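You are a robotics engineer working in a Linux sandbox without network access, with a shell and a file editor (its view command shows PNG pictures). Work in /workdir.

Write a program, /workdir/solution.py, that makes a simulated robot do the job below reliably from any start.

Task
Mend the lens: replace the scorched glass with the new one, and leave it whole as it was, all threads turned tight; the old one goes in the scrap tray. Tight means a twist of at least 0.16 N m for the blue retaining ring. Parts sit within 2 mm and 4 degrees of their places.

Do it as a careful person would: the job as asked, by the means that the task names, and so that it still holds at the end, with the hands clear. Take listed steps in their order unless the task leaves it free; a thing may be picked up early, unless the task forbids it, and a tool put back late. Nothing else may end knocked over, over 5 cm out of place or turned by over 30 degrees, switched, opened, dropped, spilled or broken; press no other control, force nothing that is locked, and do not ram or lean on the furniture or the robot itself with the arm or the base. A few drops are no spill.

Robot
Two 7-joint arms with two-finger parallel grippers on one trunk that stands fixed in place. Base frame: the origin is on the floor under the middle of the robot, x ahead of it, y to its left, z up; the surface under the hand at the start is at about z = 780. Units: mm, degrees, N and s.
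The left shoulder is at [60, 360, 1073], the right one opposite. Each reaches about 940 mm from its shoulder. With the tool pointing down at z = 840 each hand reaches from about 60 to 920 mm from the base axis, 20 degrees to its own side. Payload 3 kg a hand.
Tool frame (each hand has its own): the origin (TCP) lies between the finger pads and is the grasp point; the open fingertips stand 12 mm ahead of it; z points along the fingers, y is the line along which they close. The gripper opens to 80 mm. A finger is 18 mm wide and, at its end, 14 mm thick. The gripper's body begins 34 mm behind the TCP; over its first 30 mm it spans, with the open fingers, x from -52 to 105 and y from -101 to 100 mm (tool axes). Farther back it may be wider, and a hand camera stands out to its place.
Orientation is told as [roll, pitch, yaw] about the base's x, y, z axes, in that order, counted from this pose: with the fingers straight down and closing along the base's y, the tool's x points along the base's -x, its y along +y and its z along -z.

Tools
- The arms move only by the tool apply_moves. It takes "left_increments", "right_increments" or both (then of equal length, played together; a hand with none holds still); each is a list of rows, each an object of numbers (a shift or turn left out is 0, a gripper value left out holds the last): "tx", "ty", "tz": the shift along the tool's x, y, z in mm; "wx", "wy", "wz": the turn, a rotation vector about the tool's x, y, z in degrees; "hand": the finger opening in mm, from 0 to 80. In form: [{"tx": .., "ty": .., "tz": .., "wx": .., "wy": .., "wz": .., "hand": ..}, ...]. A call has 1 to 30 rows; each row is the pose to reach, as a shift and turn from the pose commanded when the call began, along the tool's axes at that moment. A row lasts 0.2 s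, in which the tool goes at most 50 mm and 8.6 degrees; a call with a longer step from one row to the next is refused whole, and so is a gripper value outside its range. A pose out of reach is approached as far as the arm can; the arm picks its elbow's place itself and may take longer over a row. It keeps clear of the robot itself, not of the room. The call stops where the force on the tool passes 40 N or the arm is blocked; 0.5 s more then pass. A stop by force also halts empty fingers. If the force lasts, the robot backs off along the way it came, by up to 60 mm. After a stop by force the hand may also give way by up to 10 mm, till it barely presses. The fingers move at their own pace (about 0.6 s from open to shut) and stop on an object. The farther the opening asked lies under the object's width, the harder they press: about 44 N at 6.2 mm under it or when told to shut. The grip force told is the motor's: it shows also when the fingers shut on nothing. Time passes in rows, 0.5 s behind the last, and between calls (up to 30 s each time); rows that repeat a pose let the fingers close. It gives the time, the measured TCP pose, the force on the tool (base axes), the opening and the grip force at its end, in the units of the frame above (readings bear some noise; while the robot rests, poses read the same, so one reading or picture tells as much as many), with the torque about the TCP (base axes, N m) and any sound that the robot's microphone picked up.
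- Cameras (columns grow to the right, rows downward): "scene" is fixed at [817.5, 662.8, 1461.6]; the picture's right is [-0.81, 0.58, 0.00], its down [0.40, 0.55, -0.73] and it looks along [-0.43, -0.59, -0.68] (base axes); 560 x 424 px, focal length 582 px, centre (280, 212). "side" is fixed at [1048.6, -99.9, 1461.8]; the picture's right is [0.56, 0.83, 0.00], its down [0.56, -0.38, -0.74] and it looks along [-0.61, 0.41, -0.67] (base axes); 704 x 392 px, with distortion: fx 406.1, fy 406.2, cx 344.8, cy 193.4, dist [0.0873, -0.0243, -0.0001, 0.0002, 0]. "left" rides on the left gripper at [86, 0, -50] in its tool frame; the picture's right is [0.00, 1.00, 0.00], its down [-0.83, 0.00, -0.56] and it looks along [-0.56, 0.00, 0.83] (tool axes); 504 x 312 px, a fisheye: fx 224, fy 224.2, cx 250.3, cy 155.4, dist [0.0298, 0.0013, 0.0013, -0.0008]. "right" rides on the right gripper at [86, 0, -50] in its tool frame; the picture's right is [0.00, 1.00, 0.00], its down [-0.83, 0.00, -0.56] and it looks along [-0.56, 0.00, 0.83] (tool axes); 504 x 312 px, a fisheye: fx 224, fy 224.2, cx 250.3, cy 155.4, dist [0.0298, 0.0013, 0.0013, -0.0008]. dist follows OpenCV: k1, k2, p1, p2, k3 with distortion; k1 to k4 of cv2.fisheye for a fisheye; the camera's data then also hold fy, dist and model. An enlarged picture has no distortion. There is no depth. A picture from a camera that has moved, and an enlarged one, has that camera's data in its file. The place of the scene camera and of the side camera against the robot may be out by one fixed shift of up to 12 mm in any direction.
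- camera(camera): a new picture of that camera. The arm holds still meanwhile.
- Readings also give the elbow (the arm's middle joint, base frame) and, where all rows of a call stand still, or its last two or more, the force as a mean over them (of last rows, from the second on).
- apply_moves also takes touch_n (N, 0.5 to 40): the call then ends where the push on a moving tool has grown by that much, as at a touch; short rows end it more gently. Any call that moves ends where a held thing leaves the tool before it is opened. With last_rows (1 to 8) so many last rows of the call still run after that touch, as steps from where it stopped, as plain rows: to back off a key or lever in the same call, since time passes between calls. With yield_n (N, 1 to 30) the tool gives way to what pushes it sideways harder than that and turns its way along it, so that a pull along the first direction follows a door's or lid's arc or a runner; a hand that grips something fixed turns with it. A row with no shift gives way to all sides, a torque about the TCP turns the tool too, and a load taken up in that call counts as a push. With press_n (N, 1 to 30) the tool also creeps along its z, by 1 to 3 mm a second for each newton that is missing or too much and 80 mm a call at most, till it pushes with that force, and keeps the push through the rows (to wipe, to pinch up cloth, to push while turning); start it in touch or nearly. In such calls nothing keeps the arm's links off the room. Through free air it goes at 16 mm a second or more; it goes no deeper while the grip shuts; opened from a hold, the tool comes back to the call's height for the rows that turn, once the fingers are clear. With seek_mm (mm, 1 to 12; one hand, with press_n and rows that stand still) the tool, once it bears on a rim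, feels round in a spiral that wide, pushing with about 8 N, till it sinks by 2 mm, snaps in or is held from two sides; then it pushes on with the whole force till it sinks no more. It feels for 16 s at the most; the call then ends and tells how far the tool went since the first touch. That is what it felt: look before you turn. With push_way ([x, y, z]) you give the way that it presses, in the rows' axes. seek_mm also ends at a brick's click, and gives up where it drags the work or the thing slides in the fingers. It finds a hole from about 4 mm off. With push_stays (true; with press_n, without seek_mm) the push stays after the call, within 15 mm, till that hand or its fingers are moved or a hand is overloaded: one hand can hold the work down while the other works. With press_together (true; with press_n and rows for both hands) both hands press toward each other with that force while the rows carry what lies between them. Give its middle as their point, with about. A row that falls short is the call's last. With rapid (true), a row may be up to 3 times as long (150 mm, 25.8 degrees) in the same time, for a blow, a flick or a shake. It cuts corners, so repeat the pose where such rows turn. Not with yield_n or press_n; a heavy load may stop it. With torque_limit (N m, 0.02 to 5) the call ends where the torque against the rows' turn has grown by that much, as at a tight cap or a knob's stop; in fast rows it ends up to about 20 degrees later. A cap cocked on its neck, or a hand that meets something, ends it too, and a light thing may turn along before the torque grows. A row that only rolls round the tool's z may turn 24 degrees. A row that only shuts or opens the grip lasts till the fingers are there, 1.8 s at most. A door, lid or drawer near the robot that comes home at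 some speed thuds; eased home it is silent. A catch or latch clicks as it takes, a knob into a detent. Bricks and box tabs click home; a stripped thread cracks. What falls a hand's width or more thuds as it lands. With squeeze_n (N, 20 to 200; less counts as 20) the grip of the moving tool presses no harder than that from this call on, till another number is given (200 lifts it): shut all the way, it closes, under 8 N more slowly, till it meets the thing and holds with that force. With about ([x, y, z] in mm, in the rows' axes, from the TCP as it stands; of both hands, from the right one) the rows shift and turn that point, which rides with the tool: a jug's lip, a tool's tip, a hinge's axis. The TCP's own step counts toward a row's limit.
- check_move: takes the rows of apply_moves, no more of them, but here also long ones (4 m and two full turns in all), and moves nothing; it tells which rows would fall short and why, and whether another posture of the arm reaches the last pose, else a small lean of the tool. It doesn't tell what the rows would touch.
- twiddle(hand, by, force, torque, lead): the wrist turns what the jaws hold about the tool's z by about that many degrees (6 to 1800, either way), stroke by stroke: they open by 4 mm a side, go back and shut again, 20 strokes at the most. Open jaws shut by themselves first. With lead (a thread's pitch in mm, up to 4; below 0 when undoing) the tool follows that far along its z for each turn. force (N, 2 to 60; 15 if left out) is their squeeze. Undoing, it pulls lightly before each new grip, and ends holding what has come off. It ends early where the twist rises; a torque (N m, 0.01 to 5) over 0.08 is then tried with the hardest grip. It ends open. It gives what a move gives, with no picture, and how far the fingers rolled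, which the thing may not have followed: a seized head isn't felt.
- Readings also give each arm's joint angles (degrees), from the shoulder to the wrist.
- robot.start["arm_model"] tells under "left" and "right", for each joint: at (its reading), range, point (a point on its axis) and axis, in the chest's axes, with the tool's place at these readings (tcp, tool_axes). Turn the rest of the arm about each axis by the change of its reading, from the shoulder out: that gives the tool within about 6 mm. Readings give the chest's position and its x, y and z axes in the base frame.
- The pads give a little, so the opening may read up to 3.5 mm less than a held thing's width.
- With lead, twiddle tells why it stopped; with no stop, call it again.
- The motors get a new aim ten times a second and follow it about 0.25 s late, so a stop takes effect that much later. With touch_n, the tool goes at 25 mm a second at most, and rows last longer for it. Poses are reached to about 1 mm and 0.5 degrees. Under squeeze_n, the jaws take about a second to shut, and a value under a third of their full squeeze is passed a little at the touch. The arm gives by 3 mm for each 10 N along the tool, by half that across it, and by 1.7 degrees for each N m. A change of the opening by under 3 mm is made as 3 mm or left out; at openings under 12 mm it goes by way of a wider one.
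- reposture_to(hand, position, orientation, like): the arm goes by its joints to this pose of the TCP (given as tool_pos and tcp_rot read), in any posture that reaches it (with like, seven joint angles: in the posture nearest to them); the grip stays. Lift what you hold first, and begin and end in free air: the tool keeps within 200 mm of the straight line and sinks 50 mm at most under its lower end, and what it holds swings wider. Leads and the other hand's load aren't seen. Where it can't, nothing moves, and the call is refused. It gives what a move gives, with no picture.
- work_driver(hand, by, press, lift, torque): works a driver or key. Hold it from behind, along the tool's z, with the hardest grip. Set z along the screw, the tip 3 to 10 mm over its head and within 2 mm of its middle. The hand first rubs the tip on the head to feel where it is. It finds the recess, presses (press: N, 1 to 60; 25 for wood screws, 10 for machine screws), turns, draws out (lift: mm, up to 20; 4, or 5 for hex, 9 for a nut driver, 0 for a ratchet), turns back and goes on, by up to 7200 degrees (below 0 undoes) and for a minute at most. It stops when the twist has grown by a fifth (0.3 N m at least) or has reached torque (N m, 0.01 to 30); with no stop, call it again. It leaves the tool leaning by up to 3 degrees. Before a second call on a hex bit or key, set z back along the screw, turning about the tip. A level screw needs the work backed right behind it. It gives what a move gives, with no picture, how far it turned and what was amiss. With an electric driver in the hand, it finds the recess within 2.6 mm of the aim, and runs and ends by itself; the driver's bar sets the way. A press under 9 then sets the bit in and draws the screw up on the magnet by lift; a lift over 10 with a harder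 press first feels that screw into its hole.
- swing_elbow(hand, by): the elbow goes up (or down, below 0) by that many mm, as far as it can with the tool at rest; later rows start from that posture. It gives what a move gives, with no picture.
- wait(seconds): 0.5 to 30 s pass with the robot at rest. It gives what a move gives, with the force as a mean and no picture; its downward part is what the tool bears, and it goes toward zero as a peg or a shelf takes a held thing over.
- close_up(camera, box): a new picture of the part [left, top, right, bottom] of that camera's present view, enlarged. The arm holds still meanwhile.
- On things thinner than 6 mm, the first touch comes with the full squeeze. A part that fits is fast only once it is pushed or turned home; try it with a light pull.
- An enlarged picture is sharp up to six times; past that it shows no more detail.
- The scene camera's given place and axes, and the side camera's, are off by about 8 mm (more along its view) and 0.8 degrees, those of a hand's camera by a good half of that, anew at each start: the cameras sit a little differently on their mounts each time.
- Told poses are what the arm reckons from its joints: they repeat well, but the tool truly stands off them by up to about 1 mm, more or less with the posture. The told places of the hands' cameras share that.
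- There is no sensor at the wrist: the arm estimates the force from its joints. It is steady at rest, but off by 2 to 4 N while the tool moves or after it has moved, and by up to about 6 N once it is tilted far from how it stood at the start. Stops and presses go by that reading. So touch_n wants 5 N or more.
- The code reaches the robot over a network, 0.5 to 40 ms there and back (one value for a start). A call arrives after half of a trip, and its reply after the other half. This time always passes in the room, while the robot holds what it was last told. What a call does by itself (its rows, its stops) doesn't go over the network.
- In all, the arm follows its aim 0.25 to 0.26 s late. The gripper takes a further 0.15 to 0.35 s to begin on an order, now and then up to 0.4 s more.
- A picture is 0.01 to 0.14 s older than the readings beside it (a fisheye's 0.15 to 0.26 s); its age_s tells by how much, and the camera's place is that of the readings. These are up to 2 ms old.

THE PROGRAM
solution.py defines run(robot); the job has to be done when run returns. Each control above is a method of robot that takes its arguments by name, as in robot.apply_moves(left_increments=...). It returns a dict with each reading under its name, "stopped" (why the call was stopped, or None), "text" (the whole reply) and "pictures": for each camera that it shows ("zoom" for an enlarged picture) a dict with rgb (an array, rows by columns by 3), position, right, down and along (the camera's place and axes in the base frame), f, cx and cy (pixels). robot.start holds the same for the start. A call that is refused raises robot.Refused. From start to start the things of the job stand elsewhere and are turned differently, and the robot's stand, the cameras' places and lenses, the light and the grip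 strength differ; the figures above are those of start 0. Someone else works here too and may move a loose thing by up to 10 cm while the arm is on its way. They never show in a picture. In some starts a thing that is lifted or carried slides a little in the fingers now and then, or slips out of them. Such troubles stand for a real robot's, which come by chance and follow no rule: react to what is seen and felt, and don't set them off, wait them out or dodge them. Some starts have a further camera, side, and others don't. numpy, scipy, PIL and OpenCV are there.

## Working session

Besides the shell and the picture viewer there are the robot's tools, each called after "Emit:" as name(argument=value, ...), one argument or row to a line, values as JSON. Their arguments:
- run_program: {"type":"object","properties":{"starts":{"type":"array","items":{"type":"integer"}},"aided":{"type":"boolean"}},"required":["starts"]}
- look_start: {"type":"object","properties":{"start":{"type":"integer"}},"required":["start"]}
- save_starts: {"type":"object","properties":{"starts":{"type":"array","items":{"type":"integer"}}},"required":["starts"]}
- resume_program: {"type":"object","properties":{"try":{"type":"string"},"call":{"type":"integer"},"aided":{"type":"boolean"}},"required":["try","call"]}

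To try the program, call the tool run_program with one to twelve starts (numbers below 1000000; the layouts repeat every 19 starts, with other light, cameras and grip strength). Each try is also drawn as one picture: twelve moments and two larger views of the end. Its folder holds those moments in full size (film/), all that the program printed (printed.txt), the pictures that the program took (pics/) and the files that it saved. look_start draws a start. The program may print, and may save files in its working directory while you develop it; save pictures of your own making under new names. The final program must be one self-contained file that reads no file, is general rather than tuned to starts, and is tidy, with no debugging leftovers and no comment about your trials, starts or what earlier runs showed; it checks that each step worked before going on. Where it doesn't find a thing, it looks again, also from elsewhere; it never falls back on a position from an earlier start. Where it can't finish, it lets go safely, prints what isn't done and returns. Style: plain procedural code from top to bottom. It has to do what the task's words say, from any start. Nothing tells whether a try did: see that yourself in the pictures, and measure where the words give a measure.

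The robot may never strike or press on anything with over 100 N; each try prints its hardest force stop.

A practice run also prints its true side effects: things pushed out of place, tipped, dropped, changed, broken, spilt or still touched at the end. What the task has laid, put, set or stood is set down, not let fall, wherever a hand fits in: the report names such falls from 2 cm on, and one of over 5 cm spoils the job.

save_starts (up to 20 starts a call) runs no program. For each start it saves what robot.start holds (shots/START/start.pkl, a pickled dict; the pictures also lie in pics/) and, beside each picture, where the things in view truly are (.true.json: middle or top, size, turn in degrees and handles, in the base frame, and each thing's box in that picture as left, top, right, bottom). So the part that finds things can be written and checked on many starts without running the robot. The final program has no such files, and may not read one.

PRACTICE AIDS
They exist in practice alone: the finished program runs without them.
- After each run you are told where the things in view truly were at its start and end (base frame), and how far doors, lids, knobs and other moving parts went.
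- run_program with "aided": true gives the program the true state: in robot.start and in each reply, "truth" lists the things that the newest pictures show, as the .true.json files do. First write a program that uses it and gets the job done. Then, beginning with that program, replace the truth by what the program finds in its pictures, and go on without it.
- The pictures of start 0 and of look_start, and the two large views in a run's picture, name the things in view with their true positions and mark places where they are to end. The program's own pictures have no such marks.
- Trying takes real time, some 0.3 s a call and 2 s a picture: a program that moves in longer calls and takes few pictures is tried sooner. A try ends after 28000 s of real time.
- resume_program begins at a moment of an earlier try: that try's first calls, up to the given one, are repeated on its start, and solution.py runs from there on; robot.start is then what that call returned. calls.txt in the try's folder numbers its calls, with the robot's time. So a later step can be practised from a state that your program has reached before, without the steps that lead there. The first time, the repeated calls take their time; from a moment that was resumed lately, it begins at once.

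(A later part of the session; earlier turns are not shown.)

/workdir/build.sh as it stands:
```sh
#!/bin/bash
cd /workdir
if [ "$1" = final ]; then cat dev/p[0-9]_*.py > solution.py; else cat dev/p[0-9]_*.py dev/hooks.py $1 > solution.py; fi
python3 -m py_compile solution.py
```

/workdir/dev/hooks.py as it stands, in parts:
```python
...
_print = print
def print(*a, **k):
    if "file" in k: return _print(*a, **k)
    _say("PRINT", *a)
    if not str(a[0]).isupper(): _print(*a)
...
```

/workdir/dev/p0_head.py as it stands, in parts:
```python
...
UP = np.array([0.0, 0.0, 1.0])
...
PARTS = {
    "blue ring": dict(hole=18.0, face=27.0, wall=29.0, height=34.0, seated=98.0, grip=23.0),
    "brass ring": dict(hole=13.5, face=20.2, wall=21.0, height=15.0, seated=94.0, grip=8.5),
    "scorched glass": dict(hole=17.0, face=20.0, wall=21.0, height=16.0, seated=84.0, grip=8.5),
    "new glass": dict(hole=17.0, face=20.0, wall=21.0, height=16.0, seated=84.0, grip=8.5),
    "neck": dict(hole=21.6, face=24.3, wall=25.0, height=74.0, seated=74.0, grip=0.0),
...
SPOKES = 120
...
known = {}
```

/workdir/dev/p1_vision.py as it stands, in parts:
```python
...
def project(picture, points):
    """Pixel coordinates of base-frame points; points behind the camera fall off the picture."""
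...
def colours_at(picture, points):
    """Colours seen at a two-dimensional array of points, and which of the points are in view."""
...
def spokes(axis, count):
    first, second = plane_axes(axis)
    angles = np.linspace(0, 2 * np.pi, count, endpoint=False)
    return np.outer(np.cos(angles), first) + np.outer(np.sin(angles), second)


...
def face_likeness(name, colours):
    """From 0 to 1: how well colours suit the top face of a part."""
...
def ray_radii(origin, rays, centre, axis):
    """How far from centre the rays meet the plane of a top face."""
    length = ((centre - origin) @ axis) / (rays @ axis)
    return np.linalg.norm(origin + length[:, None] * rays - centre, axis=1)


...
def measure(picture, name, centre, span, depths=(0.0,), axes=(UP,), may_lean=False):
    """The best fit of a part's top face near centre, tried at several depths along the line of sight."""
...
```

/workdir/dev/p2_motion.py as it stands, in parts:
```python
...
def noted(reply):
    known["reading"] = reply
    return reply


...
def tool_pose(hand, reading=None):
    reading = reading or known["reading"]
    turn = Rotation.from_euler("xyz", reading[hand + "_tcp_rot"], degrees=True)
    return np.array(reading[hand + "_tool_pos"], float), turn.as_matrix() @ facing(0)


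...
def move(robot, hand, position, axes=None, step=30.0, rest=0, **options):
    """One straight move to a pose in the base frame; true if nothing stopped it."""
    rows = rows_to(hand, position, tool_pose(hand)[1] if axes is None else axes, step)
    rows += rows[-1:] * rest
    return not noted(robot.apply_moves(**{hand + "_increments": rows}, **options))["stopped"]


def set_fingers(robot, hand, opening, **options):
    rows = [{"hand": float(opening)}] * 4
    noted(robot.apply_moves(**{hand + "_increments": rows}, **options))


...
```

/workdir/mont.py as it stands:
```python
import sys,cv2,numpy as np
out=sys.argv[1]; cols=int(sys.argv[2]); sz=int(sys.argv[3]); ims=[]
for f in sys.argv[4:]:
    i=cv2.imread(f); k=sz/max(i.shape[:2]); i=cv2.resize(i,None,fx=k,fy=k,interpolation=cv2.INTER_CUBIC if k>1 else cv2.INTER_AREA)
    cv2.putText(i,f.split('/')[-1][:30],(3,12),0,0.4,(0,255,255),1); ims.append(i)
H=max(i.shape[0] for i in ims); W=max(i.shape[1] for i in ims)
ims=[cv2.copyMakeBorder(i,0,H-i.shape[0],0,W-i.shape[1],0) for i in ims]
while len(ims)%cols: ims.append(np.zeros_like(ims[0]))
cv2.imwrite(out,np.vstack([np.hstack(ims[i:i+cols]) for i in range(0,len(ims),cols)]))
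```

```bash
cd /workdir && awk '$1>=103 && $1<=107' runs/008_start2/log.txt | cut -c1-260; grep -v '\. apply' runs/008_start2/log.txt | cut -c1-260 | grep -v 'scorched_share\|grip_yaw' | tail -32; grep 'SEAT\|SEEK\|False\|None' runs/008_start18/log.txt | cut -c1-200
```

```text
103     < measure scorched glass fit([776.17 -35.67 862.85] tilt [-0.21  0.03] s0.93) 0.3s
103     < scorched_share  0.31 0.0s
104     . apply r  t268 [776.0, -34.9, 949.4] [-0.1, -0.1, 24.6] F [0.8, 1.0, 0.5] Mz -0.28 gap 60.5 0.1  
105     . apply r {'touch_n': 6.0} t271 [776.2, -35.7, 890.7] [-0.1, 0.0, 24.1] F [0.0, 0.5, 1.3] Mz -0.17 gap 60.5 0.1  
106     < measure scorched glass fit([776.42 -35.23 863.7 ] tilt [-0.    0.05] s0.86) 0.2s
106     < scorched_share  0.16 0.0s
106    < grip right scorched glass False 
107    . apply r  t272 [776.2, -35.5, 935.5] [-0.1, -0.1, 24.1] F [0.7, 1.4, -0.1] Mz -0.09 gap 60.5 0.0  
107   < pick_up right scorched glass False 
107   > pick_up right scorched glass
107    > grip right scorched glass
204     < measure brass ring fit([775.91 -33.95 942.04] tilt [-0.42 -0.9 ] s0.84) 0.8s
204     < in_hand right brass ring ([0.46 0.92 2.66], [ 0.01 -0.01 -1.  ]) 0.8s
206     PRINT SEAT brass ring 1.1327766838850373 [ 0.31 -0.09  1.13]
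206    < seat right brass ring True 
210    < measure brass ring fit([777.68 -36.35 874.27] tilt [0.04 0.03] s0.88) 0.3s
210    PRINT SEATED brass ring (array([777.68, -36.35, 874.27]), array([0., 0., 1.]))
210   < fit_in_lens right brass ring True 
210  < bring brass ring lens True 
210  > bring blue ring lens
210   > pick_up right blue ring
210    > grip right blue ring
214     < measure blue ring fit([633.95  48.37 814.01] tilt [ 0.27 -0.01] s0.98) 1.0s
219     < measure blue ring fit([634.9   47.83 814.01] tilt [-0.09  0.  ] s0.97) 0.2s
223     < measure blue ring fit([634.33  47.99 813.99] tilt [ 0.13 -0.12] s0.84) 0.9s
223     < in_hand right blue ring ([ -0.1    0.5  -11.39], [ 0.  0. -1.]) 0.9s
223    < grip right blue ring True 
224   < pick_up right blue ring True 
224   > fit_in_lens right blue ring
224    > seat right blue ring
227     < measure brass ring fit([778.09 -36.22 873.16] tilt [-0.13 -0.09] s0.96) 0.2s
228     < measure blue ring fit([778.93 -35.65 980.15] tilt [-0.29 -0.12] s0.84) 1.1s
228     < in_hand right blue ring ([ -0.55   0.83 -11.24], [ 0.  0. -1.]) 1.1s
231     PRINT SEAT blue ring 3.343524944831188 [-1.13  0.3   3.34]
231    < seat right blue ring True 
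231    > screw_on right
232     . twidd r {'by': 1200, 'force': 30, 'lead': 1.5, 'torque': 0.25} t527 [776.7, -36.8, 867.8] [0.2, 0.1, -76.4] F [-0.5, 1.4, -1.1] Mz -0.27 gap 72.7 0.0  ['fingers rolled: 1000.0', 'strokes: 7']
233     . twidd r {'by': 1200, 'force': 30, 'lead': 1.5, 'torque': 0.25} t550 [776.8, -36.8, 868.0] [0.1, 0.0, 21.4] F [1.0, 1.5, -1.1] Mz -0.11 gap 72.9 0.1 the twist at the wrist rose to the torque asked for ['fingers rolled: 64.0', 'strokes: 3']
233    < screw_on right True 
237    < measure blue ring fit([775.89 -36.31 878.45] tilt [-0.04  0.07] s0.90) 0.5s
237    PRINT SEATED blue ring (array([775.89, -36.31, 878.45]), array([-0.,  0.,  1.]))
237   < fit_in_lens right blue ring True 
237  < bring blue ring lens True 
  5   < find_tray  None 0.0s
  5   < spot scene tray False 0.1s
122     PRINT CHECK {'stopped': None, 'text': 'every row is in reach', 'every row is in reach': '', 'pictures': {}}
137     PRINT SEAT new glass 0.7363252540580034 [0.08 0.54 0.75]
141    PRINT SEATED new glass (array([634.22, 112.32, 864.45]), array([ 0.01, -0.  ,  1.  ]))
161     PRINT SEAT brass ring 0.7809532676304798 [ 0.16 -0.4   0.78]
165    PRINT SEATED brass ring (array([634.07, 112.43, 874.19]), array([ 0.01, -0.  ,  1.  ]))
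186     PRINT SEAT blue ring 3.6756385648733834 [ 0.36 -0.82  3.69]
194    PRINT SEATED blue ring (array([632.06, 112.96, 878.72]), array([ 0.01, -0.  ,  1.  ]))
```

```bash
cd /workdir && R=runs/008_start6; python3 mont.py /tmp/m.png 3 504 $R/pics/026_left.png $R/pics/028_left.png $R/pics/048_right.png $R/pics/050_right.png $R/pics/070_right.png $R/bare_054.png; cat runs/008_start6/printed.txt; cat shots/6/pics/000_scene.true.json | head -c 3000; ls shots/6 shots/6/pics
```

```text
Not done: blue ring bench
{"time_s": 0.0, "things": [{"name": "lens barrel", "centre": [737.0, -37.0, 817.0], "size": [100.0, 100.0, 74.0], "yaw": -86.0, "tilt": 0, "foot_top_z": [780.0, 854.0], "box": [182, 315, 277, 409]}, {"name": "new glass", "centre": [652.0, 247.0, 788.0], "size": [42.0, 42.0, 16.0], "yaw": -88.0, "tilt": 0, "foot_top_z": [780.0, 796.0], "box": [360, 236, 387, 262]}, {"name": "brass pressure ring", "centre": [737.0, -37.0, 866.0], "size": [42.0, 42.0, 15.0], "yaw": -86.0, "tilt": 0, "foot_top_z": [859.0, 874.0], "box": [211, 318, 239, 342]}, {"name": "blue retaining ring", "centre": [737.0, -37.0, 861.0], "size": [58.0, 58.0, 34.0], "yaw": -86.0, "tilt": 0, "foot_top_z": [844.0, 878.0], "box": [202, 310, 249, 362]}, {"name": "scorched glass", "centre": [737.0, -37.0, 856.0], "size": [42.0, 42.0, 16.0], "yaw": -86.0, "tilt": 0, "foot_top_z": [848.0, 864.0], "box": [215, 327, 235, 341]}, {"name": "lens scrap", "top": [685.0, 82.0, 784.0], "size": [94.0, 89.0], "yaw": 2.0}, {"name": "white optics pad", "centre": [715.0, 215.0, 782.0], "size": [80.0, 80.0, 5.0], "yaw": -90.0, "tilt": 0, "foot_top_z": [780.0, 785.0], "box": [342, 259, 412, 317]}, {"name": "scrap tray", "centre": [685.0, 82.0, 792.0], "size": [100.0, 95.0, 24.0], "yaw": 2.0, "tilt": 0, "foot_top_z": [780.0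, 804.0], "box": [250, 261, 334, 341]}, {"name": "blue reset button", "centre": [938.0, 419.0, 826.0], "handles": [[938.0, 419.0, 830.0]], "moves": "slides", "axis": [0.0, 0.0, -1.0], "now": -0.0, "shut_open": [0.0, 2.0]}, {"name": "grade dial", "centre": [935.0, 478.0, 834.0], "handles": [[935.0, 478.0, 840.0]], "moves": "turns", "axis": [0.0, 0.0, -1.0], "pivot": [935.0, 478.0, 826.0], "now": -45.0, "shut_open": [-45.0, 45.0]}, {"name": "keyboard drawer", "centre": [758.0, 380.0, 650.0], "handles": [[616.0, 380.0, 652.0]], "moves": "slides", "axis": [-1.0, 0.0, 0.0], "now": 0.0, "shut_open": [0.0, 240.0]}]}shots/6:
pics
start.pkl

shots/6/pics:
000_left.json
000_left.png
000_left.true.json
000_right.json
000_right.png
000_right.true.json
000_scene.json
000_scene.png
000_scene.true.json
000_side.json
000_side.png
000_side.true.json
```

View /tmp/m.png

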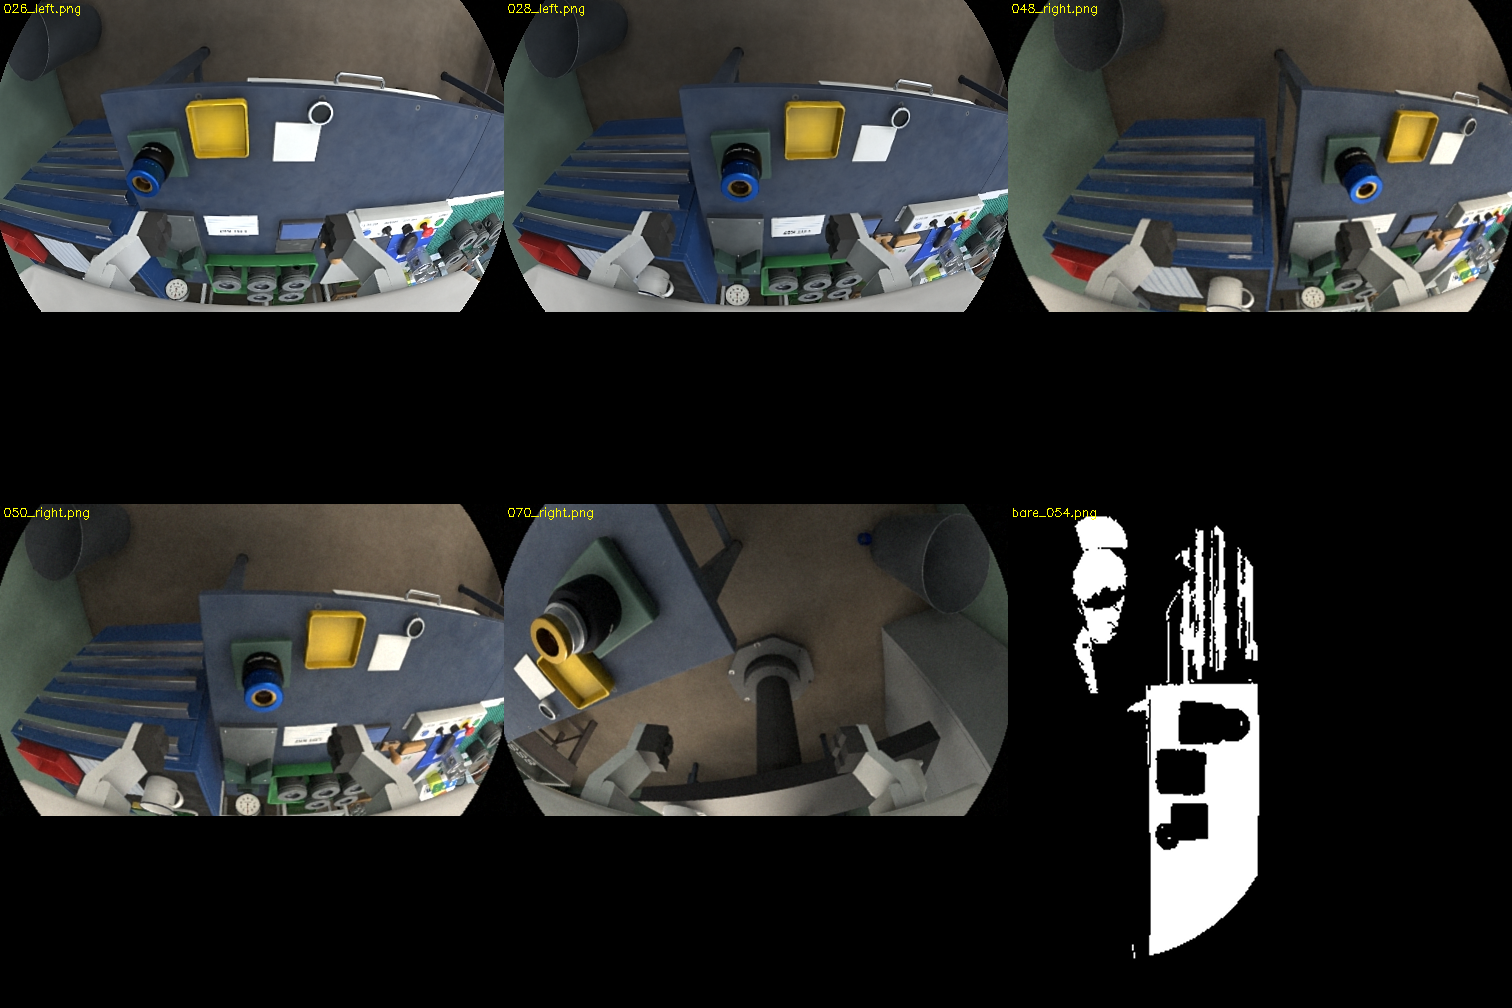

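```bash
cd /workdir && cat > dev/e5.py <<'EOF'

def run(robot):
    known.update(reading=robot.start)
    h = "left"
    def rd(tag):
        r = known["reading"]
        _print(tag, r[h + "_tool_pos"], r[h + "_tcp_rot"][2], "F", r[h + "_contact_force"], "Mz", r[h + "_moment"][2], r[h + "_finger_gap"], r[h+"_gripper_force"], r["stopped"] or "")
    def roll(a, n=1, rest=2, **k):
        rows = [{"wz": a * (i + 1) / n} for i in range(n)]
        noted(robot.apply_moves(left_increments=rows + rows[-1:] * rest, **k))
    rd("s")
    roll(-120, 8); rd("neutral")
    for a in (3, 3, -3, -3):
        roll(a); rd("free %d" % a)
    set_fingers(robot, h, 0, squeeze_n=60); rd("grip")
    for i in range(6):
        roll(1.0); rd("tighten")
    for i in range(12):
        roll(-1.0); rd("loosen")
    roll(-20, 5); rd("loosen20")
    roll(20, 5); rd("tighten20")
    p, A = tool_pose(h)
    move(robot, h, p + 3 * UP, step=1, rest=4); rd("up3")
    move(robot, h, p + 10 * UP, step=1, rest=4); rd("up10")
    move(robot, h, p, step=1, rest=4); rd("down")
    set_fingers(robot, h, 80); rd("open")
EOF
./build.sh dev/e5.py
```

```text
(no output)
```

Emit:
resume_program(
  try="008_start18",
  call=187,
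)

```text
start 18: the program ran to its end; ended at 486 s after 30 calls; force stops 0; side effects: none; picture: runs/009_start18/film.png
truly, at the start (base frame, mm): lens barrel middle [635.0, 111.0, 817.0], turned -90.0 degrees; new glass middle [464.0, 143.0, 791.0], turned 45.0 degrees; brass pressure ring middle [635.0, 111.0, 866.0], turned -90.0 degrees; blue retaining ring middle [635.0, 111.0, 861.0], turned -90.0 degrees; scorched glass middle [635.0, 111.0, 856.0], turned -90.0 degrees; lens scrap top [510.0, -120.0, 784.0], turned -90.0 degrees; white optics pad middle [512.0, 191.0, 782.0], turned -96.0 degrees; scrap tray middle [510.0, -120.0, 792.0], turned -90.0 degrees; blue reset button middle [738.0, 369.0, 826.0], slid to -0.0 (shut 0.0, open 2.0); grade dial middle [735.0, 428.0, 834.0], turned to -45.0 degrees (shut -45.0, open 45.0); extractor switch middle [735.0, 492.0, 834.0], turned to 40.0 degrees (shut -40.0, open 40.0); white lot card middle [755.0, 40.0, 781.0], turned -87.0 degrees; enamel mug middle [860.0, -320.0, 910.0], turned 110.0 degrees; rubber stamp middle [830.0, 309.0, 819.0], turned -90.0 degrees; ink pad middle [800.0, 210.0, 788.0], turned -90.0 degrees; keyboard drawer middle [558.0, 330.0, 650.0], slid to 0.0 (shut 0.0, open 240.0)
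truly, at the end (base frame, mm): lens barrel middle [634.0, 110.0, 817.0], turned -94.0 degrees; new glass middle [634.0, 111.0, 856.0], turned -15.0 degrees; brass pressure ring middle [634.0, 111.0, 866.0], turned -94.0 degrees; blue retaining ring middle [634.0, 110.0, 861.0], turned -70.0 degrees; scorched glass middle [509.0, -120.0, 792.0], turned -149.0 degrees; lens scrap top [510.0, -120.0, 784.0], turned -90.0 degrees; white lot card middle [755.0, 40.0, 781.0], turned -87.0 degrees; white optics pad middle [512.0, 191.0, 782.0], turned -96.0 degrees; ink pad middle [800.0, 210.0, 788.0], turned -90.0 degrees; scrap tray middle [510.0, -120.0, 792.0], turned -90.0 degrees; blue reset button middle [738.0, 369.0, 826.0], slid to -0.0 (shut 0.0, open 2.0); rubber stamp middle [830.0, 309.0, 819.0], turned -90.0 degrees; keyboard drawer middle [558.0, 330.0, 650.0], slid to 0.0 (shut 0.0, open 240.0); dark piston middle [953.0, 120.0, 822.0], turned -15.0 degrees; grade dial middle [735.0, 428.0, 834.0], turned to -45.0 degrees (shut -45.0, open 45.0); dark piston middle [953.0, 222.0, 822.0], turned -90.0 degrees
truly, parts that move: blue reset button slides from 0 (shut) to 2 (open) mm: -0 at the start, -0 to -0 on the way, -0 at the end; grade dial turns from -45 (shut) to 45 (open) degrees: -45 at the start, -45 to -45 on the way, -45 at the end; extractor switch turns from -40 (shut) to 40 (open) degrees: 40 at the start, 40 to 40 on the way, 40 at the end; keyboard drawer slides from 0 (shut) to 240 (open) mm: 0 at the start, 0 to 0 on the way, 0 at the end
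s [633.4, 112.6, 866.3] -144.2 F [0.3, 0.1, 1.2] Mz 0.09 72.0 0.1 the twist at the wrist rose to the torque asked for
neutral [633.4, 113.1, 865.9] -24.2 F [-0.3, -0.4, 2.5] Mz 0.31 72.0 0.0 
free 3 [633.3, 112.9, 866.0] -27.3 F [-0.3, 0.4, 1.7] Mz 0.27 72.0 0.0 
free 3 [633.3, 112.8, 866.0] -30.0 F [-0.6, -1.3, 0.4] Mz 0.3 72.0 0.0 
free -3 [633.2, 112.8, 866.0] -27.3 F [-0.4, -0.7, 0.6] Mz 0.32 72.0 0.0 
free -3 [633.3, 113.0, 865.9] -24.2 F [-0.7, 0.0, 0.8] Mz 0.08 72.0 0.1 
grip [633.0, 111.7, 866.1] -24.3 F [-2.4, -2.9, 1.0] Mz 0.1 57.7 45.0 
tighten [633.0, 111.7, 866.1] -24.4 F [-2.9, -3.2, 0.7] Mz 0.32 57.7 45.4 
tighten [633.0, 111.7, 866.1] -25.4 F [-2.0, -2.2, 0.8] Mz 0.39 57.7 44.7 
tighten [633.0, 111.7, 866.1] -26.4 F [-1.7, -2.1, 0.8] Mz 0.33 57.7 44.7 
tighten [633.0, 111.7, 866.1] -27.4 F [-3.1, -2.8, 0.6] Mz 0.36 57.7 44.9 
tighten [633.0, 111.7, 866.1] -28.4 F [-3.2, -3.2, 1.9] Mz 0.36 57.7 44.7 
tighten [633.0, 111.7, 866.1] -29.6 F [-2.6, -3.3, 2.0] Mz 0.33 57.7 45.0 
loosen [633.0, 111.7, 866.1] -29.5 F [-2.3, -2.8, 1.9] Mz -0.17 57.7 44.7 
loosen [633.0, 111.7, 866.1] -28.7 F [-2.6, -2.7, 2.1] Mz -0.25 57.7 44.9 
loosen [633.0, 111.7, 866.1] -27.7 F [-1.9, -3.0, 2.9] Mz -0.31 57.7 44.9 
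loosen [633.0, 111.7, 866.1] -26.7 F [-2.0, -3.4, 2.5] Mz -0.33 57.7 44.7 
loosen [633.0, 111.7, 866.1] -25.8 F [-1.8, -3.7, 1.7] Mz -0.22 57.7 45.1 
loosen [633.0, 111.7, 866.1] -24.8 F [-1.9, -3.4, 1.6] Mz -0.17 57.7 44.9 
loosen [633.0, 111.7, 866.1] -23.8 F [-1.8, -3.8, 1.1] Mz -0.25 57.7 44.5 
loosen [633.0, 111.7, 866.1] -22.7 F [-1.4, -3.5, 0.4] Mz -0.28 57.7 44.9 
loosen [633.0, 111.8, 866.1] -21.6 F [-2.8, -3.5, 0.4] Mz -0.28 57.7 45.4 
loosen [633.0, 111.8, 866.1] -20.6 F [-3.6, -2.6, 1.0] Mz -0.25 57.7 45.2 
loosen [633.0, 111.8, 866.1] -19.5 F [-3.5, -1.2, 0.5] Mz -0.17 57.7 45.6 
loosen [633.0, 111.8, 866.1] -18.5 F [-3.0, -1.0, 0.6] Mz -0.25 57.7 45.0 
loosen20 [633.0, 111.8, 866.2] 1.7 F [-1.9, -3.0, 0.2] Mz 0.02 57.6 44.9 
tighten20 [633.0, 111.8, 866.1] -17.7 F [-3.0, -3.9, 1.7] Mz 0.24 57.6 44.4 
up3 [633.0, 111.8, 866.1] -17.7 F [-0.5, -5.0, -3.8] Mz 0.24 57.6 44.9 
up10 [633.2, 112.7, 878.6] -18.1 F [-0.8, -0.2, -24.4] Mz -0.05 57.6 44.8 
down [633.6, 111.2, 867.3] -18.1 F [-0.2, -1.1, -22.3] Mz 0.23 57.6 44.3 
open [633.1, 111.2, 867.1] -18.1 F [0.6, -0.5, 1.7] Mz 0.39 79.6 0.1
```

```bash
cd /workdir && cat > dev/e5.py <<'EOF'

def run(robot):
    known.update(reading=robot.start)
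    h = "left"
    def roll(a, n=1, rest=2, **k):
        rows = [{"wz": a * (i + 1) / n} for i in range(n)]
        noted(robot.apply_moves(left_increments=rows + rows[-1:] * rest, **k))
    def sweep(tag, a, n):
        out = []
        for i in range(n):
            roll(a); r = known["reading"]
            out.append("%.0f:%.2f" % (r[h + "_tcp_rot"][2], r[h + "_moment"][2]))
            if "heard" in r["text"] or r["stopped"]: out.append(str([l for l in r["text"].split("\n") if "heard" in l]) + str(r["stopped"]))
        _print(tag, " ".join(out))
    roll(-120, 8)
    sweep("free loosen", -5, 14); sweep("free tighten", 5, 28); sweep("free loosen", -5, 14)
    set_fingers(robot, h, 0, squeeze_n=200)
    sweep("loosen", -5, 14); sweep("tighten", 5, 28)
    _print(known["reading"]["text"])
    set_fingers(robot, h, 80)
EOF
./build.sh dev/e5.py
```

```text
(no output)
```

Emit:
resume_program(
  try="008_start18",
  call=187,
)

```text
start 18: the program ran to its end; ended at 555 s after 101 calls; force stops 0; side effects: none; picture: runs/010_start18/film.png
truly, at the start (base frame, mm): lens barrel middle [635.0, 111.0, 817.0], turned -90.0 degrees; new glass middle [464.0, 143.0, 791.0], turned 45.0 degrees; brass pressure ring middle [635.0, 111.0, 866.0], turned -90.0 degrees; blue retaining ring middle [635.0, 111.0, 861.0], turned -90.0 degrees; scorched glass middle [635.0, 111.0, 856.0], turned -90.0 degrees; lens scrap top [510.0, -120.0, 784.0], turned -90.0 degrees; white optics pad middle [512.0, 191.0, 782.0], turned -96.0 degrees; scrap tray middle [510.0, -120.0, 792.0], turned -90.0 degrees; blue reset button middle [738.0, 369.0, 826.0], slid to -0.0 (shut 0.0, open 2.0); grade dial middle [735.0, 428.0, 834.0], turned to -45.0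 degrees (shut -45.0, open 45.0); extractor switch middle [735.0, 492.0, 834.0], turned to 40.0 degrees (shut -40.0, open 40.0); white lot card middle [755.0, 40.0, 781.0], turned -87.0 degrees; enamel mug middle [860.0, -320.0, 910.0], turned 110.0 degrees; rubber stamp middle [830.0, 309.0, 819.0], turned -90.0 degrees; ink pad middle [800.0, 210.0, 788.0], turned -90.0 degrees; keyboard drawer middle [558.0, 330.0, 650.0], slid to 0.0 (shut 0.0, open 240.0)
truly, at the end (base frame, mm): lens barrel middle [634.0, 116.0, 817.0], turned -147.0 degrees; new glass middle [634.0, 116.0, 856.0], turned -68.0 degrees; brass pressure ring middle [634.0, 116.0, 866.0], turned -147.0 degrees; blue retaining ring middle [634.0, 116.0, 861.0], turned -137.0 degrees; scorched glass middle [509.0, -120.0, 792.0], turned -149.0 degrees; lens scrap top [510.0, -120.0, 784.0], turned -90.0 degrees; white lot card middle [755.0, 40.0, 781.0], turned -87.0 degrees; white optics pad middle [512.0, 191.0, 782.0], turned -96.0 degrees; ink pad middle [800.0, 210.0, 788.0], turned -90.0 degrees; scrap tray middle [510.0, -120.0, 792.0], turned -90.0 degrees; blue reset button middle [738.0, 369.0, 826.0], slid to -0.0 (shut 0.0, open 2.0); rubber stamp middle [830.0, 309.0, 819.0], turned -90.0 degrees; keyboard drawer middle [558.0, 330.0, 650.0], slid to 0.0 (shut 0.0, open 240.0); dark piston middle [953.0, 120.0, 822.0], turned -15.0 degrees; grade dial middle [735.0, 428.0, 834.0], turned to -45.0 degrees (shut -45.0, open 45.0); gauge plunger middle [875.0, -110.0, 802.0], slid to -0.0 (shut 0.0, open 10.0)
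truly, parts that move: blue reset button slides from 0 (shut) to 2 (open) mm: -0 at the start, -0 to -0 on the way, -0 at the end; grade dial turns from -45 (shut) to 45 (open) degrees: -45 at the start, -45 to -45 on the way, -45 at the end; extractor switch turns from -40 (shut) to 40 (open) degrees: 40 at the start, 40 to 40 on the way, 40 at the end; keyboard drawer slides from 0 (shut) to 240 (open) mm: 0 at the start, 0 to 0 on the way, 0 at the end; gauge plunger slides from 0 (shut) to 10 (open) mm: -0 at the start, -0 to -0 on the way, -0 at the end
free loosen -19:0.28 -14:0.18 -9:0.23 -4:-0.03 1:0.12 6:0.00 11:0.10 16:-0.03 21:-0.02 26:0.06 31:0.10 36:-0.07 41:0.06 46:0.01
free tighten 41:0.06 36:0.16 31:0.13 26:0.09 21:-0.02 16:0.00 11:0.09 6:0.18 1:-0.01 -4:-0.06 -9:-0.05 -14:0.22 -19:0.09 -24:0.01 -29:0.17 -34:-0.05 -39:-0.12 -44:-0.07 -49:0.12 -54:0.22 -59:0.27 -64:0.15 -69:0.28 -74:-0.05 -79:-0.10 -84:-0.07 -89:0.08 -94:-0.06
free loosen -89:0.04 -84:0.04 -79:-0.02 -74:0.15 -69:0.10 -64:0.12 -59:0.06 -54:0.07 -49:-0.10 -44:-0.01 -39:0.05 -34:-0.12 -29:0.14 -24:0.02
loosen -20:-0.18 -14:0.08 -10:0.07 -4:-0.02 1:-0.01 6:-0.07 11:-0.11 16:-0.17 21:0.03 26:-0.03 31:-0.04 36:-0.06 41:-0.09 46:0.02
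tighten 41:0.00 36:0.13 31:0.25 26:0.05 21:0.10 16:0.07 11:0.06 6:-0.01 1:-0.15 -4:0.02 -9:0.09 -14:0.15 -19:0.26 -24:0.18 -28:0.18 -33:0.49 -38:0.68 -43:0.85 -48:0.85 -53:0.81 -58:0.70 -63:0.75 -68:0.64 -73:0.99 -78:0.73 -83:0.85 -88:0.69 -93:0.89
time: 553.7
left_tool_pos: [633.4, 113.0, 866.3]
left_tcp_rot: [-0.2, -0.7, -92.9]
left_contact_force: [-5.1, 0.4, 1.3]
left_mean force: [-4.89, 0.91, 2.07]
left_moment: [0.0, -0.35, 0.89]
left_finger_gap: 58.0
left_gripper_force: 44.9
left_joint angles: [4.6, 30.2, 19.5, 110.5, -13.5, 41.5, -61.1]
left_elbow: [282.9, 314.0, 1306.9]
right_tool_pos: [401.6, -400.6, 1099.6]
right_tcp_rot: [0.0, 0.1, 0.0]
right_contact_force: [0.9, 1.3, -2.4]
right_mean force: [0.93, 1.2, -2.36]
right_moment: [-0.17, 0.09, 0.02]
right_finger_gap: 80.0
right_gripper_force: 0.1
right_joint angles: [15.7, -40.6, -19.5, 149.6, -13.4, 70.0, 5.4]
right_elbow: [-73.9, -426.0, 1364.0]
left joints allow a turn about the tool's z of: [170.0, -220.0]
chest position: [-0.1, -0.0, 1073.0]
chest axes: [[1.0, 0.0, 0.0001], [0.0, 1.0, 0.0], [-0.0001, 0.0, 1.0]]
```

```bash
cd /workdir && cat > dev/e5.py <<'EOF'

def run(robot):
    known.update(reading=robot.start)
    h = "right"
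    def roll(a, n=1, rest=2, tz=0, **k):
        rows = [{"wz": a * (i + 1) / n, "tz": tz * (i + 1) / n} for i in range(n)]
        noted(robot.apply_moves(right_increments=rows + rows[-1:] * rest, **k))
    def sweep(tag, a, n):
        out = []
        for i in range(n):
            roll(a, 2, 1, tz=a * 1.5 / 360); r = known["reading"]
            out.append("%.0f:%.2f/%.0f" % (r[h + "_tcp_rot"][2], r[h + "_moment"][2], r[h + "_contact_force"][2]))
            if "heard" in r["text"] or r["stopped"]: out.append(str([l for l in r["text"].split("\n") if "heard" in l]) + str(r["stopped"]))
        _print(tag, " ".join(out), r[h + "_tool_pos"], r[h + "_contact_force"], r[h + "_joint angles"])
    _print(robot.start["text"])
    roll(180, 9)
    _print(known["reading"]["text"])
    for k in range(2):
        set_fingers(robot, h, 0, squeeze_n=200)
        sweep("loosen", -20, 9 if k == 0 else 6)
        if k == 0:
            set_fingers(robot, h, 72)
            roll(180, 9)
    p, A = tool_pose(h)
    move(robot, h, p + 8 * UP, step=1, rest=2, touch_n=10)
    _print(known["reading"]["text"])
EOF
./build.sh dev/e5.py
```

```text
(no output)
```

Emit:
resume_program(
  try="008_start2",
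  call=51,
)

```text
start 2: the program ran to its end; ended at 162 s after 21 calls; force stops 0; side effects: lens nut is still touched; picture: runs/011_start2/film.png
truly, at the start (base frame, mm): lens barrel middle [779.0, -42.0, 817.0], turned -80.0 degrees; new glass middle [805.0, 182.0, 791.0], turned 137.0 degrees; brass pressure ring middle [779.0, -42.0, 866.0], turned -80.0 degrees; blue retaining ring middle [779.0, -42.0, 861.0], turned -80.0 degrees; scorched glass middle [779.0, -42.0, 856.0], turned -80.0 degrees; lens scrap top [660.0, -170.0, 784.0], turned -90.0 degrees; white optics pad middle [788.0, 133.0, 782.0], turned -119.0 degrees; scrap tray middle [660.0, -170.0, 792.0], turned -90.0 degrees; blue reset button middle [888.0, 319.0, 826.0], slid to -0.0 (shut 0.0, open 2.0)
truly, at the end (base frame, mm): lens barrel middle [779.0, -42.0, 817.0], turned -79.0 degrees; new glass middle [805.0, 182.0, 791.0], turned 137.0 degrees; brass pressure ring middle [779.0, -42.0, 866.0], turned -80.0 degrees; blue retaining ring middle [779.0, -43.0, 873.0], turned 63.0 degrees; scorched glass middle [779.0, -42.0, 856.0], turned -80.0 degrees; lens scrap top [660.0, -170.0, 784.0], turned -90.0 degrees; white lot card middle [905.0, -10.0, 781.0], turned -87.0 degrees; scrap tray middle [660.0, -170.0, 792.0], turned -90.0 degrees; white optics pad middle [788.0, 133.0, 782.0], turned -119.0 degrees; ink pad middle [950.0, 160.0, 788.0], turned -90.0 degrees; dark piston middle [1103.0, -32.0, 822.0], turned 60.0 degrees; dark piston middle [1103.0, 70.0, 822.0], turned -15.0 degrees; rubber stamp middle [980.0, 259.0, 819.0], turned -90.0 degrees; blue reset button middle [888.0, 319.0, 826.0], slid to -0.0 (shut 0.0, open 2.0);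 dark piston middle [1103.0, 172.0, 822.0], turned -90.0 degrees; keyboard drawer middle [708.0, 280.0, 650.0], slid to 0.0 (shut 0.0, open 240.0)
truly, parts that move: blue reset button slides from 0 (shut) to 2 (open) mm: -0 at the start, -0 to -0 on the way, -0 at the end; grade dial turns from -45 (shut) to 45 (open) degrees: -45 at the start, -45 to -45 on the way, -45 at the end; keyboard drawer slides from 0 (shut) to 240 (open) mm: 0 at the start, 0 to 0 on the way, 0 at the end
-74.9, 378.0, 1370.0]
right_tool_pos: [779.6, -43.2, 871.7]
right_tcp_rot: [0.6, 0.0, -135.1]
right_contact_force: [0.5, 0.2, 0.3]
right_mean force: [0.46, 0.16, 0.25]
right_moment: [0.09, 0.14, -0.35]
right_finger_gap: 72.0
right_gripper_force: 0.0
right_joint angles: [8.3, 63.3, 29.9, 54.2, -29.3, 68.4, -190.5]
right_elbow: [364.8, -274.1, 1151.0]
chest position: [0.0, -0.1, 1073.1]
chest axes: [[1.0, 0.0, 0.0], [0.0, 1.0, 0.0], [0.0, 0.0, 1.0]]
fingers rolled: -920.0
strokes: 6
time: 134.9
left_tool_pos: [399.6, 400.4, 1099.1]
left_tcp_rot: [-0.1, 0.1, 0.0]
left_contact_force: [1.3, 0.3, -0.9]
left_mean force: [1.3, 0.27, -0.92]
left_moment: [-0.01, 0.24, 0.03]
left_finger_gap: 80.0
left_gripper_force: 0.2
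left_joint angles: [2.7, -39.1, -8.3, 150.3, -5.5, 68.7, -1.7]
left_elbow: [-74.9, 378.0, 1370.0]
right_tool_pos: [779.3, -43.4, 871.7]
right_tcp_rot: [-0.6, 0.2, 44.9]
right_contact_force: [0.5, 0.9, 0.7]
right_mean force: [0.32, 0.89, 0.62]
right_moment: [-0.02, 0.05, -0.29]
right_finger_gap: 72.0
right_gripper_force: 0.0
right_joint angles: [21.7, 59.6, 3.9, 54.9, -4.4, 65.6, -19.4]
right_elbow: [350.1, -238.2, 1161.9]
right joints allow a turn about the tool's z of: [150.0, -200.0]
chest position: [0.0, -0.1, 1073.1]
chest axes: [[1.0, 0.0, 0.0], [0.0, 1.0, 0.0], [0.0, 0.0, 1.0]]
loosen 65:-0.28/0 85:-0.24/1 105:-0.23/0 125:-0.15/1 145:-0.05/1 165:-0.29/2 -175:-0.32/0 -155:-0.21/0 -135:-0.28/0 [779.6, -43.5, 872.2] [0.0, 1.8, 0.1] [8.2, 63.2, 30.0, 54.4, -29.0, 68.4, -190.8]
loosen 65:-0.14/1 85:-0.06/-0 105:-0.27/-1 125:-0.37/1 145:-0.28/1 165:-0.35/0 [779.2, -43.1, 873.1] [0.2, 1.0, 0.4] [12.1, 61.1, 21.9, 55.2, -21.2, 66.6, -133.0]
time: 161.8
left_tool_pos: [399.7, 400.3, 1099.1]
left_tcp_rot: [-0.1, 0.1, 0.0]
left_contact_force: [1.3, 0.0, -0.3]
left_mean force: [1.25, 0.07, -0.36]
left_moment: [0.01, 0.12, 0.07]
left_finger_gap: 80.0
left_gripper_force: 0.0
left_joint angles: [2.7, -39.1, -8.3, 150.3, -5.5, 68.7, -1.7]
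left_elbow: [-74.9, 378.0, 1370.0]
right_tool_pos: [779.3, -43.8, 881.4]
right_tcp_rot: [0.1, 0.6, 164.6]
right_contact_force: [0.3, 0.9, -0.3]
right_mean force: [0.27, 0.79, -0.36]
right_moment: [-0.1, 0.16, -0.39]
right_finger_gap: 56.9
right_gripper_force: 27.7
right_joint angles: [12.0, 60.3, 22.0, 55.4, -21.1, 67.2, -133.0]
right_elbow: [359.0, -265.0, 1163.1]
right joints allow a turn about the tool's z of: [270.0, -80.0]
chest position: [0.0, -0.1, 1073.1]
chest axes: [[1.0, 0.0, 0.0], [0.0, 1.0, 0.0], [0.0, 0.0, 1.0]]
```

```bash
cd /workdir; for r in runs/008_start*; do echo $r $(stat -c %y $r/m_00*.pkl | head -1 | cut -c12-19) $(stat -c %y $r/film.png | cut -c12-19); done; python3 - <<'EOF'
import pickle,sys
sys.path.insert(0,'dev')
src=open('dev/p0_head.py').read()+open('dev/p1_vision.py').read()
exec(src)
for f in ['runs/008_start4/m_026.pkl','runs/008_start4/m_008.pkl','runs/008_start2/m_106.pkl','runs/008_start2/m_103.pkl','runs/008_start2/m_123.pkl','runs/008_start2/m_116.pkl']:
    a,k=pickle.load(open(f,'rb'))
    cv2.imwrite('/tmp/'+f.split('/')[1][4:]+'_'+f.split('/')[2][:-4]+'.png',a[0]['rgb'][...,::-1])
EOF
python3 mont.py /tmp/m.png 3 504 /tmp/start4_m_026.png /tmp/start4_m_008.png /tmp/start2_m_106.png /tmp/start2_m_103.png /tmp/start2_m_123.png /tmp/start2_m_116.png
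```

```text
runs/008_start18 21:42:48 00:00:00
runs/008_start2 21:42:48 00:00:00
runs/008_start4 21:42:48 00:00:00
runs/008_start6 21:42:48 00:00:00
```

View /tmp/m.png

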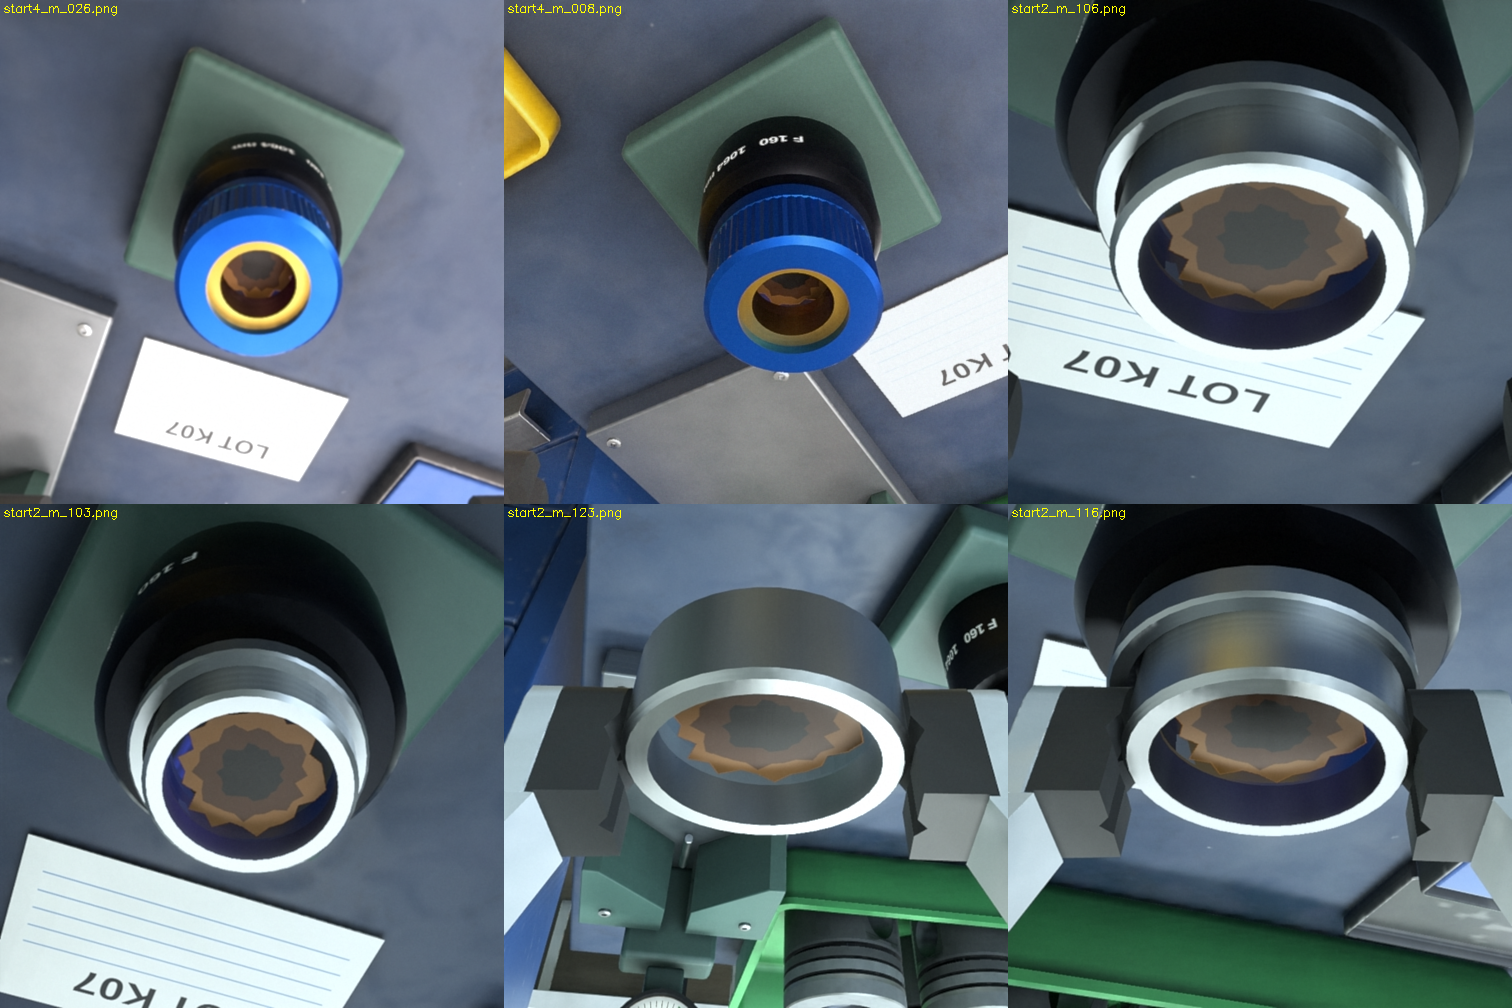

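```bash
cd /workdir && cat > dev/t3.py <<'EOF'
import pickle,sys,glob
exec(open('dev/p0_head.py').read()+open('dev/p1_vision.py').read())
np.set_printoptions(precision=2,suppress=True,linewidth=200)
f=sys.argv[1]
a,k=pickle.load(open(f,'rb'))
pic,name=a[0],a[1]
fit=measure(*a,**k)
print(fit['centre'],fit['axis']*57.3,fit['score'],[len(r) for r in fit['rays']])
centre,axis=fit['centre'],fit['axis']
radii = PARTS[name]["hole"], PARTS[name]["face"]
for r,R in zip(fit['rays'],radii): print(np.round(ray_radii(pic['position'],r,centre,axis)-R,2)[::3])
band = np.linspace(radii[0] + 0.6, radii[1] - 0.6, 8)
colours, visible = colours_at(pic, centre + band[:, None, None] * spokes(axis, SPOKES))
print(np.linalg.norm(np.diff(colours, axis=0), axis=2).max(0).round()[::3], np.mean(face_likeness(name, colours)))
im=cv2.resize(pic['rgb'][...,::-1],None,fx=3,fy=3,interpolation=cv2.INTER_CUBIC)
for R in radii:
    for p in project(pic,centre+R*spokes(axis,60)): cv2.circle(im,(int(p[0]*3+1),int(p[1]*3+1)),1,(0,0,255),-1)
c=(project(pic,centre)*3).astype(int); 
cv2.imwrite('/tmp/m.png',im[max(0,c[1]-350):c[1]+350,max(0,c[0]-350):c[0]+350])
EOF
python3 dev/t3.py runs/008_start4/m_026.pkl; grep -h 'measure' runs/00[78]*/log.txt | sed 's/.*measure //; s/fit(.*] s/ /; s/).*//' | awk '{s=$NF; $NF=""; a[$0]=a[$0]" "s} END{for(k in a) print k, a[k]}'
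```

```text
[772.08 -50.6  862.84] [-0.   0.  57.3] 0.3484655153904582 [119, 108]
[-0.19 -0.27 -0.34 -0.3  -0.28 -0.2  -0.15 -0.16 -0.12 -0.2  -0.12 -0.21 -0.13 -0.23 -0.03  0.03 -0.02 -0.07 -0.05 -0.06 -0.12 -0.17 -0.3  -0.24 -0.18 -0.16 -0.08 -0.08 -0.1   0.02  0.    0.   -0.01
  0.08  0.11 -0.23 -0.25 -0.19 -0.18 -0.18]
[ 0.25  0.33  0.26  0.32  0.31  0.23  0.18  0.13  0.26  0.19  0.11  0.22  0.11  0.   -0.13 -0.27 -0.27 -0.26 -0.29 -0.25 -0.24 -0.19 -0.22 -0.3  -0.18 -0.1  -0.08  0.03  0.11  0.04  0.13  0.2   0.17
  0.18  0.2   0.16]
[14. 19. 16. 18. 16. 17. 16. 15. 15. 12. 16. 18. 23. 25. 34. 33. 29. 27. 27. 26. 24. 24. 21. 23. 30. 27. 25. 23. 27. 29. 34. 36. 41. 42. 42. 30. 21. 15. 14. 13.] 1.0
blue ring   0.93 0.55 0.85 0.72 0.69 0.87 0.74 0.88 0.84 0.86 0.91 0.86 0.93 0.85 0.87 0.95 0.96 0.88 0.89 0.87 0.92 0.75 0.96 0.86 0.63 0.84 0.48 0.93 0.84 0.86 0.88 0.83 0.70 0.82 0.87 0.95 0.95 0.80 0.85 0.71 0.79 0.80 0.88 0.88 0.78 0.93 0.82 0.90 0.88 0.89 0.88 0.85 0.83 0.83 0.85 0.87 0.88 0.86 0.98 0.97 0.84 0.84 0.90 0.88 0.60 0.87 0.64 0.78 0.91 0.35 0.85 0.35 0.81 0.34 0.81 0.91 0.90 0.97 0.94 0.89 0.95 0.60 0.91 0.79 0.90 0.93 0.91 0.95 0.83 0.09
scorched glass   0.89 0.96 0.95 0.91 0.84 0.92 0.93 0.96 0.93 0.86 0.92 0.89 0.96 0.95
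182 . apply r {'press_n': 8, 'seek_mm': 3} t393 [778.3, -35.7, 867.5] [-0.4, 0.4, 24.9] F [0.8, 0.7, 1.3] Mz -0.17 gap 40.8 27.2 stopped in row 3 (right   hand
56 . apply r t159 [649.6, -175.6, 934.5] [-0.1, -0.3, 156.6] F [-1.1, -0.6, -0.4] Mz -0.03 gap 47.9 0.0 stopped in row 11 (right   hand
new glass   0.92 0.96 0.97 0.93 0.92 0.94 0.91 0.90 0.92 0.88 0.95 0.87 0.76 0.90 0.90 0.87 0.97 0.97 0.94 0.93 0.95 0.95 0.95 0.91 0.83 0.96 0.90 0.95 0.91 0.31 0.93
129 . apply l {'press_n': 8, 'seek_mm': 3} t284 [697.9, 294.5, 867.5] [0.0, 0.4, -4.9] F [0.8, 0.2, 0.8] Mz 0.01 gap 40.9 43.5 stopped in row 3 (left   hand
blue ring None   0.7s 0.6s 0.7s 0.6s 0.7s
179 . apply l {'press_n': 8, 'seek_mm': 3} t359 [698.2, 294.0, 868.9] [0.3, -0.2, -6.3] F [1.3, -0.6, -0.2] Mz 0.04 gap 56.8 44.3 stopped in row 3 (left   hand
neck   0.81 0.73 0.95
brass ring   0.90 0.97 0.88 0.87 0.96 0.92 0.86 0.80 0.93 0.91 0.87 0.91 0.92 0.72 0.98 0.71 0.73 0.92 0.87 0.86 0.90 0.94 0.86 0.77 0.91 0.97 0.87 0.84 0.88 0.96
```

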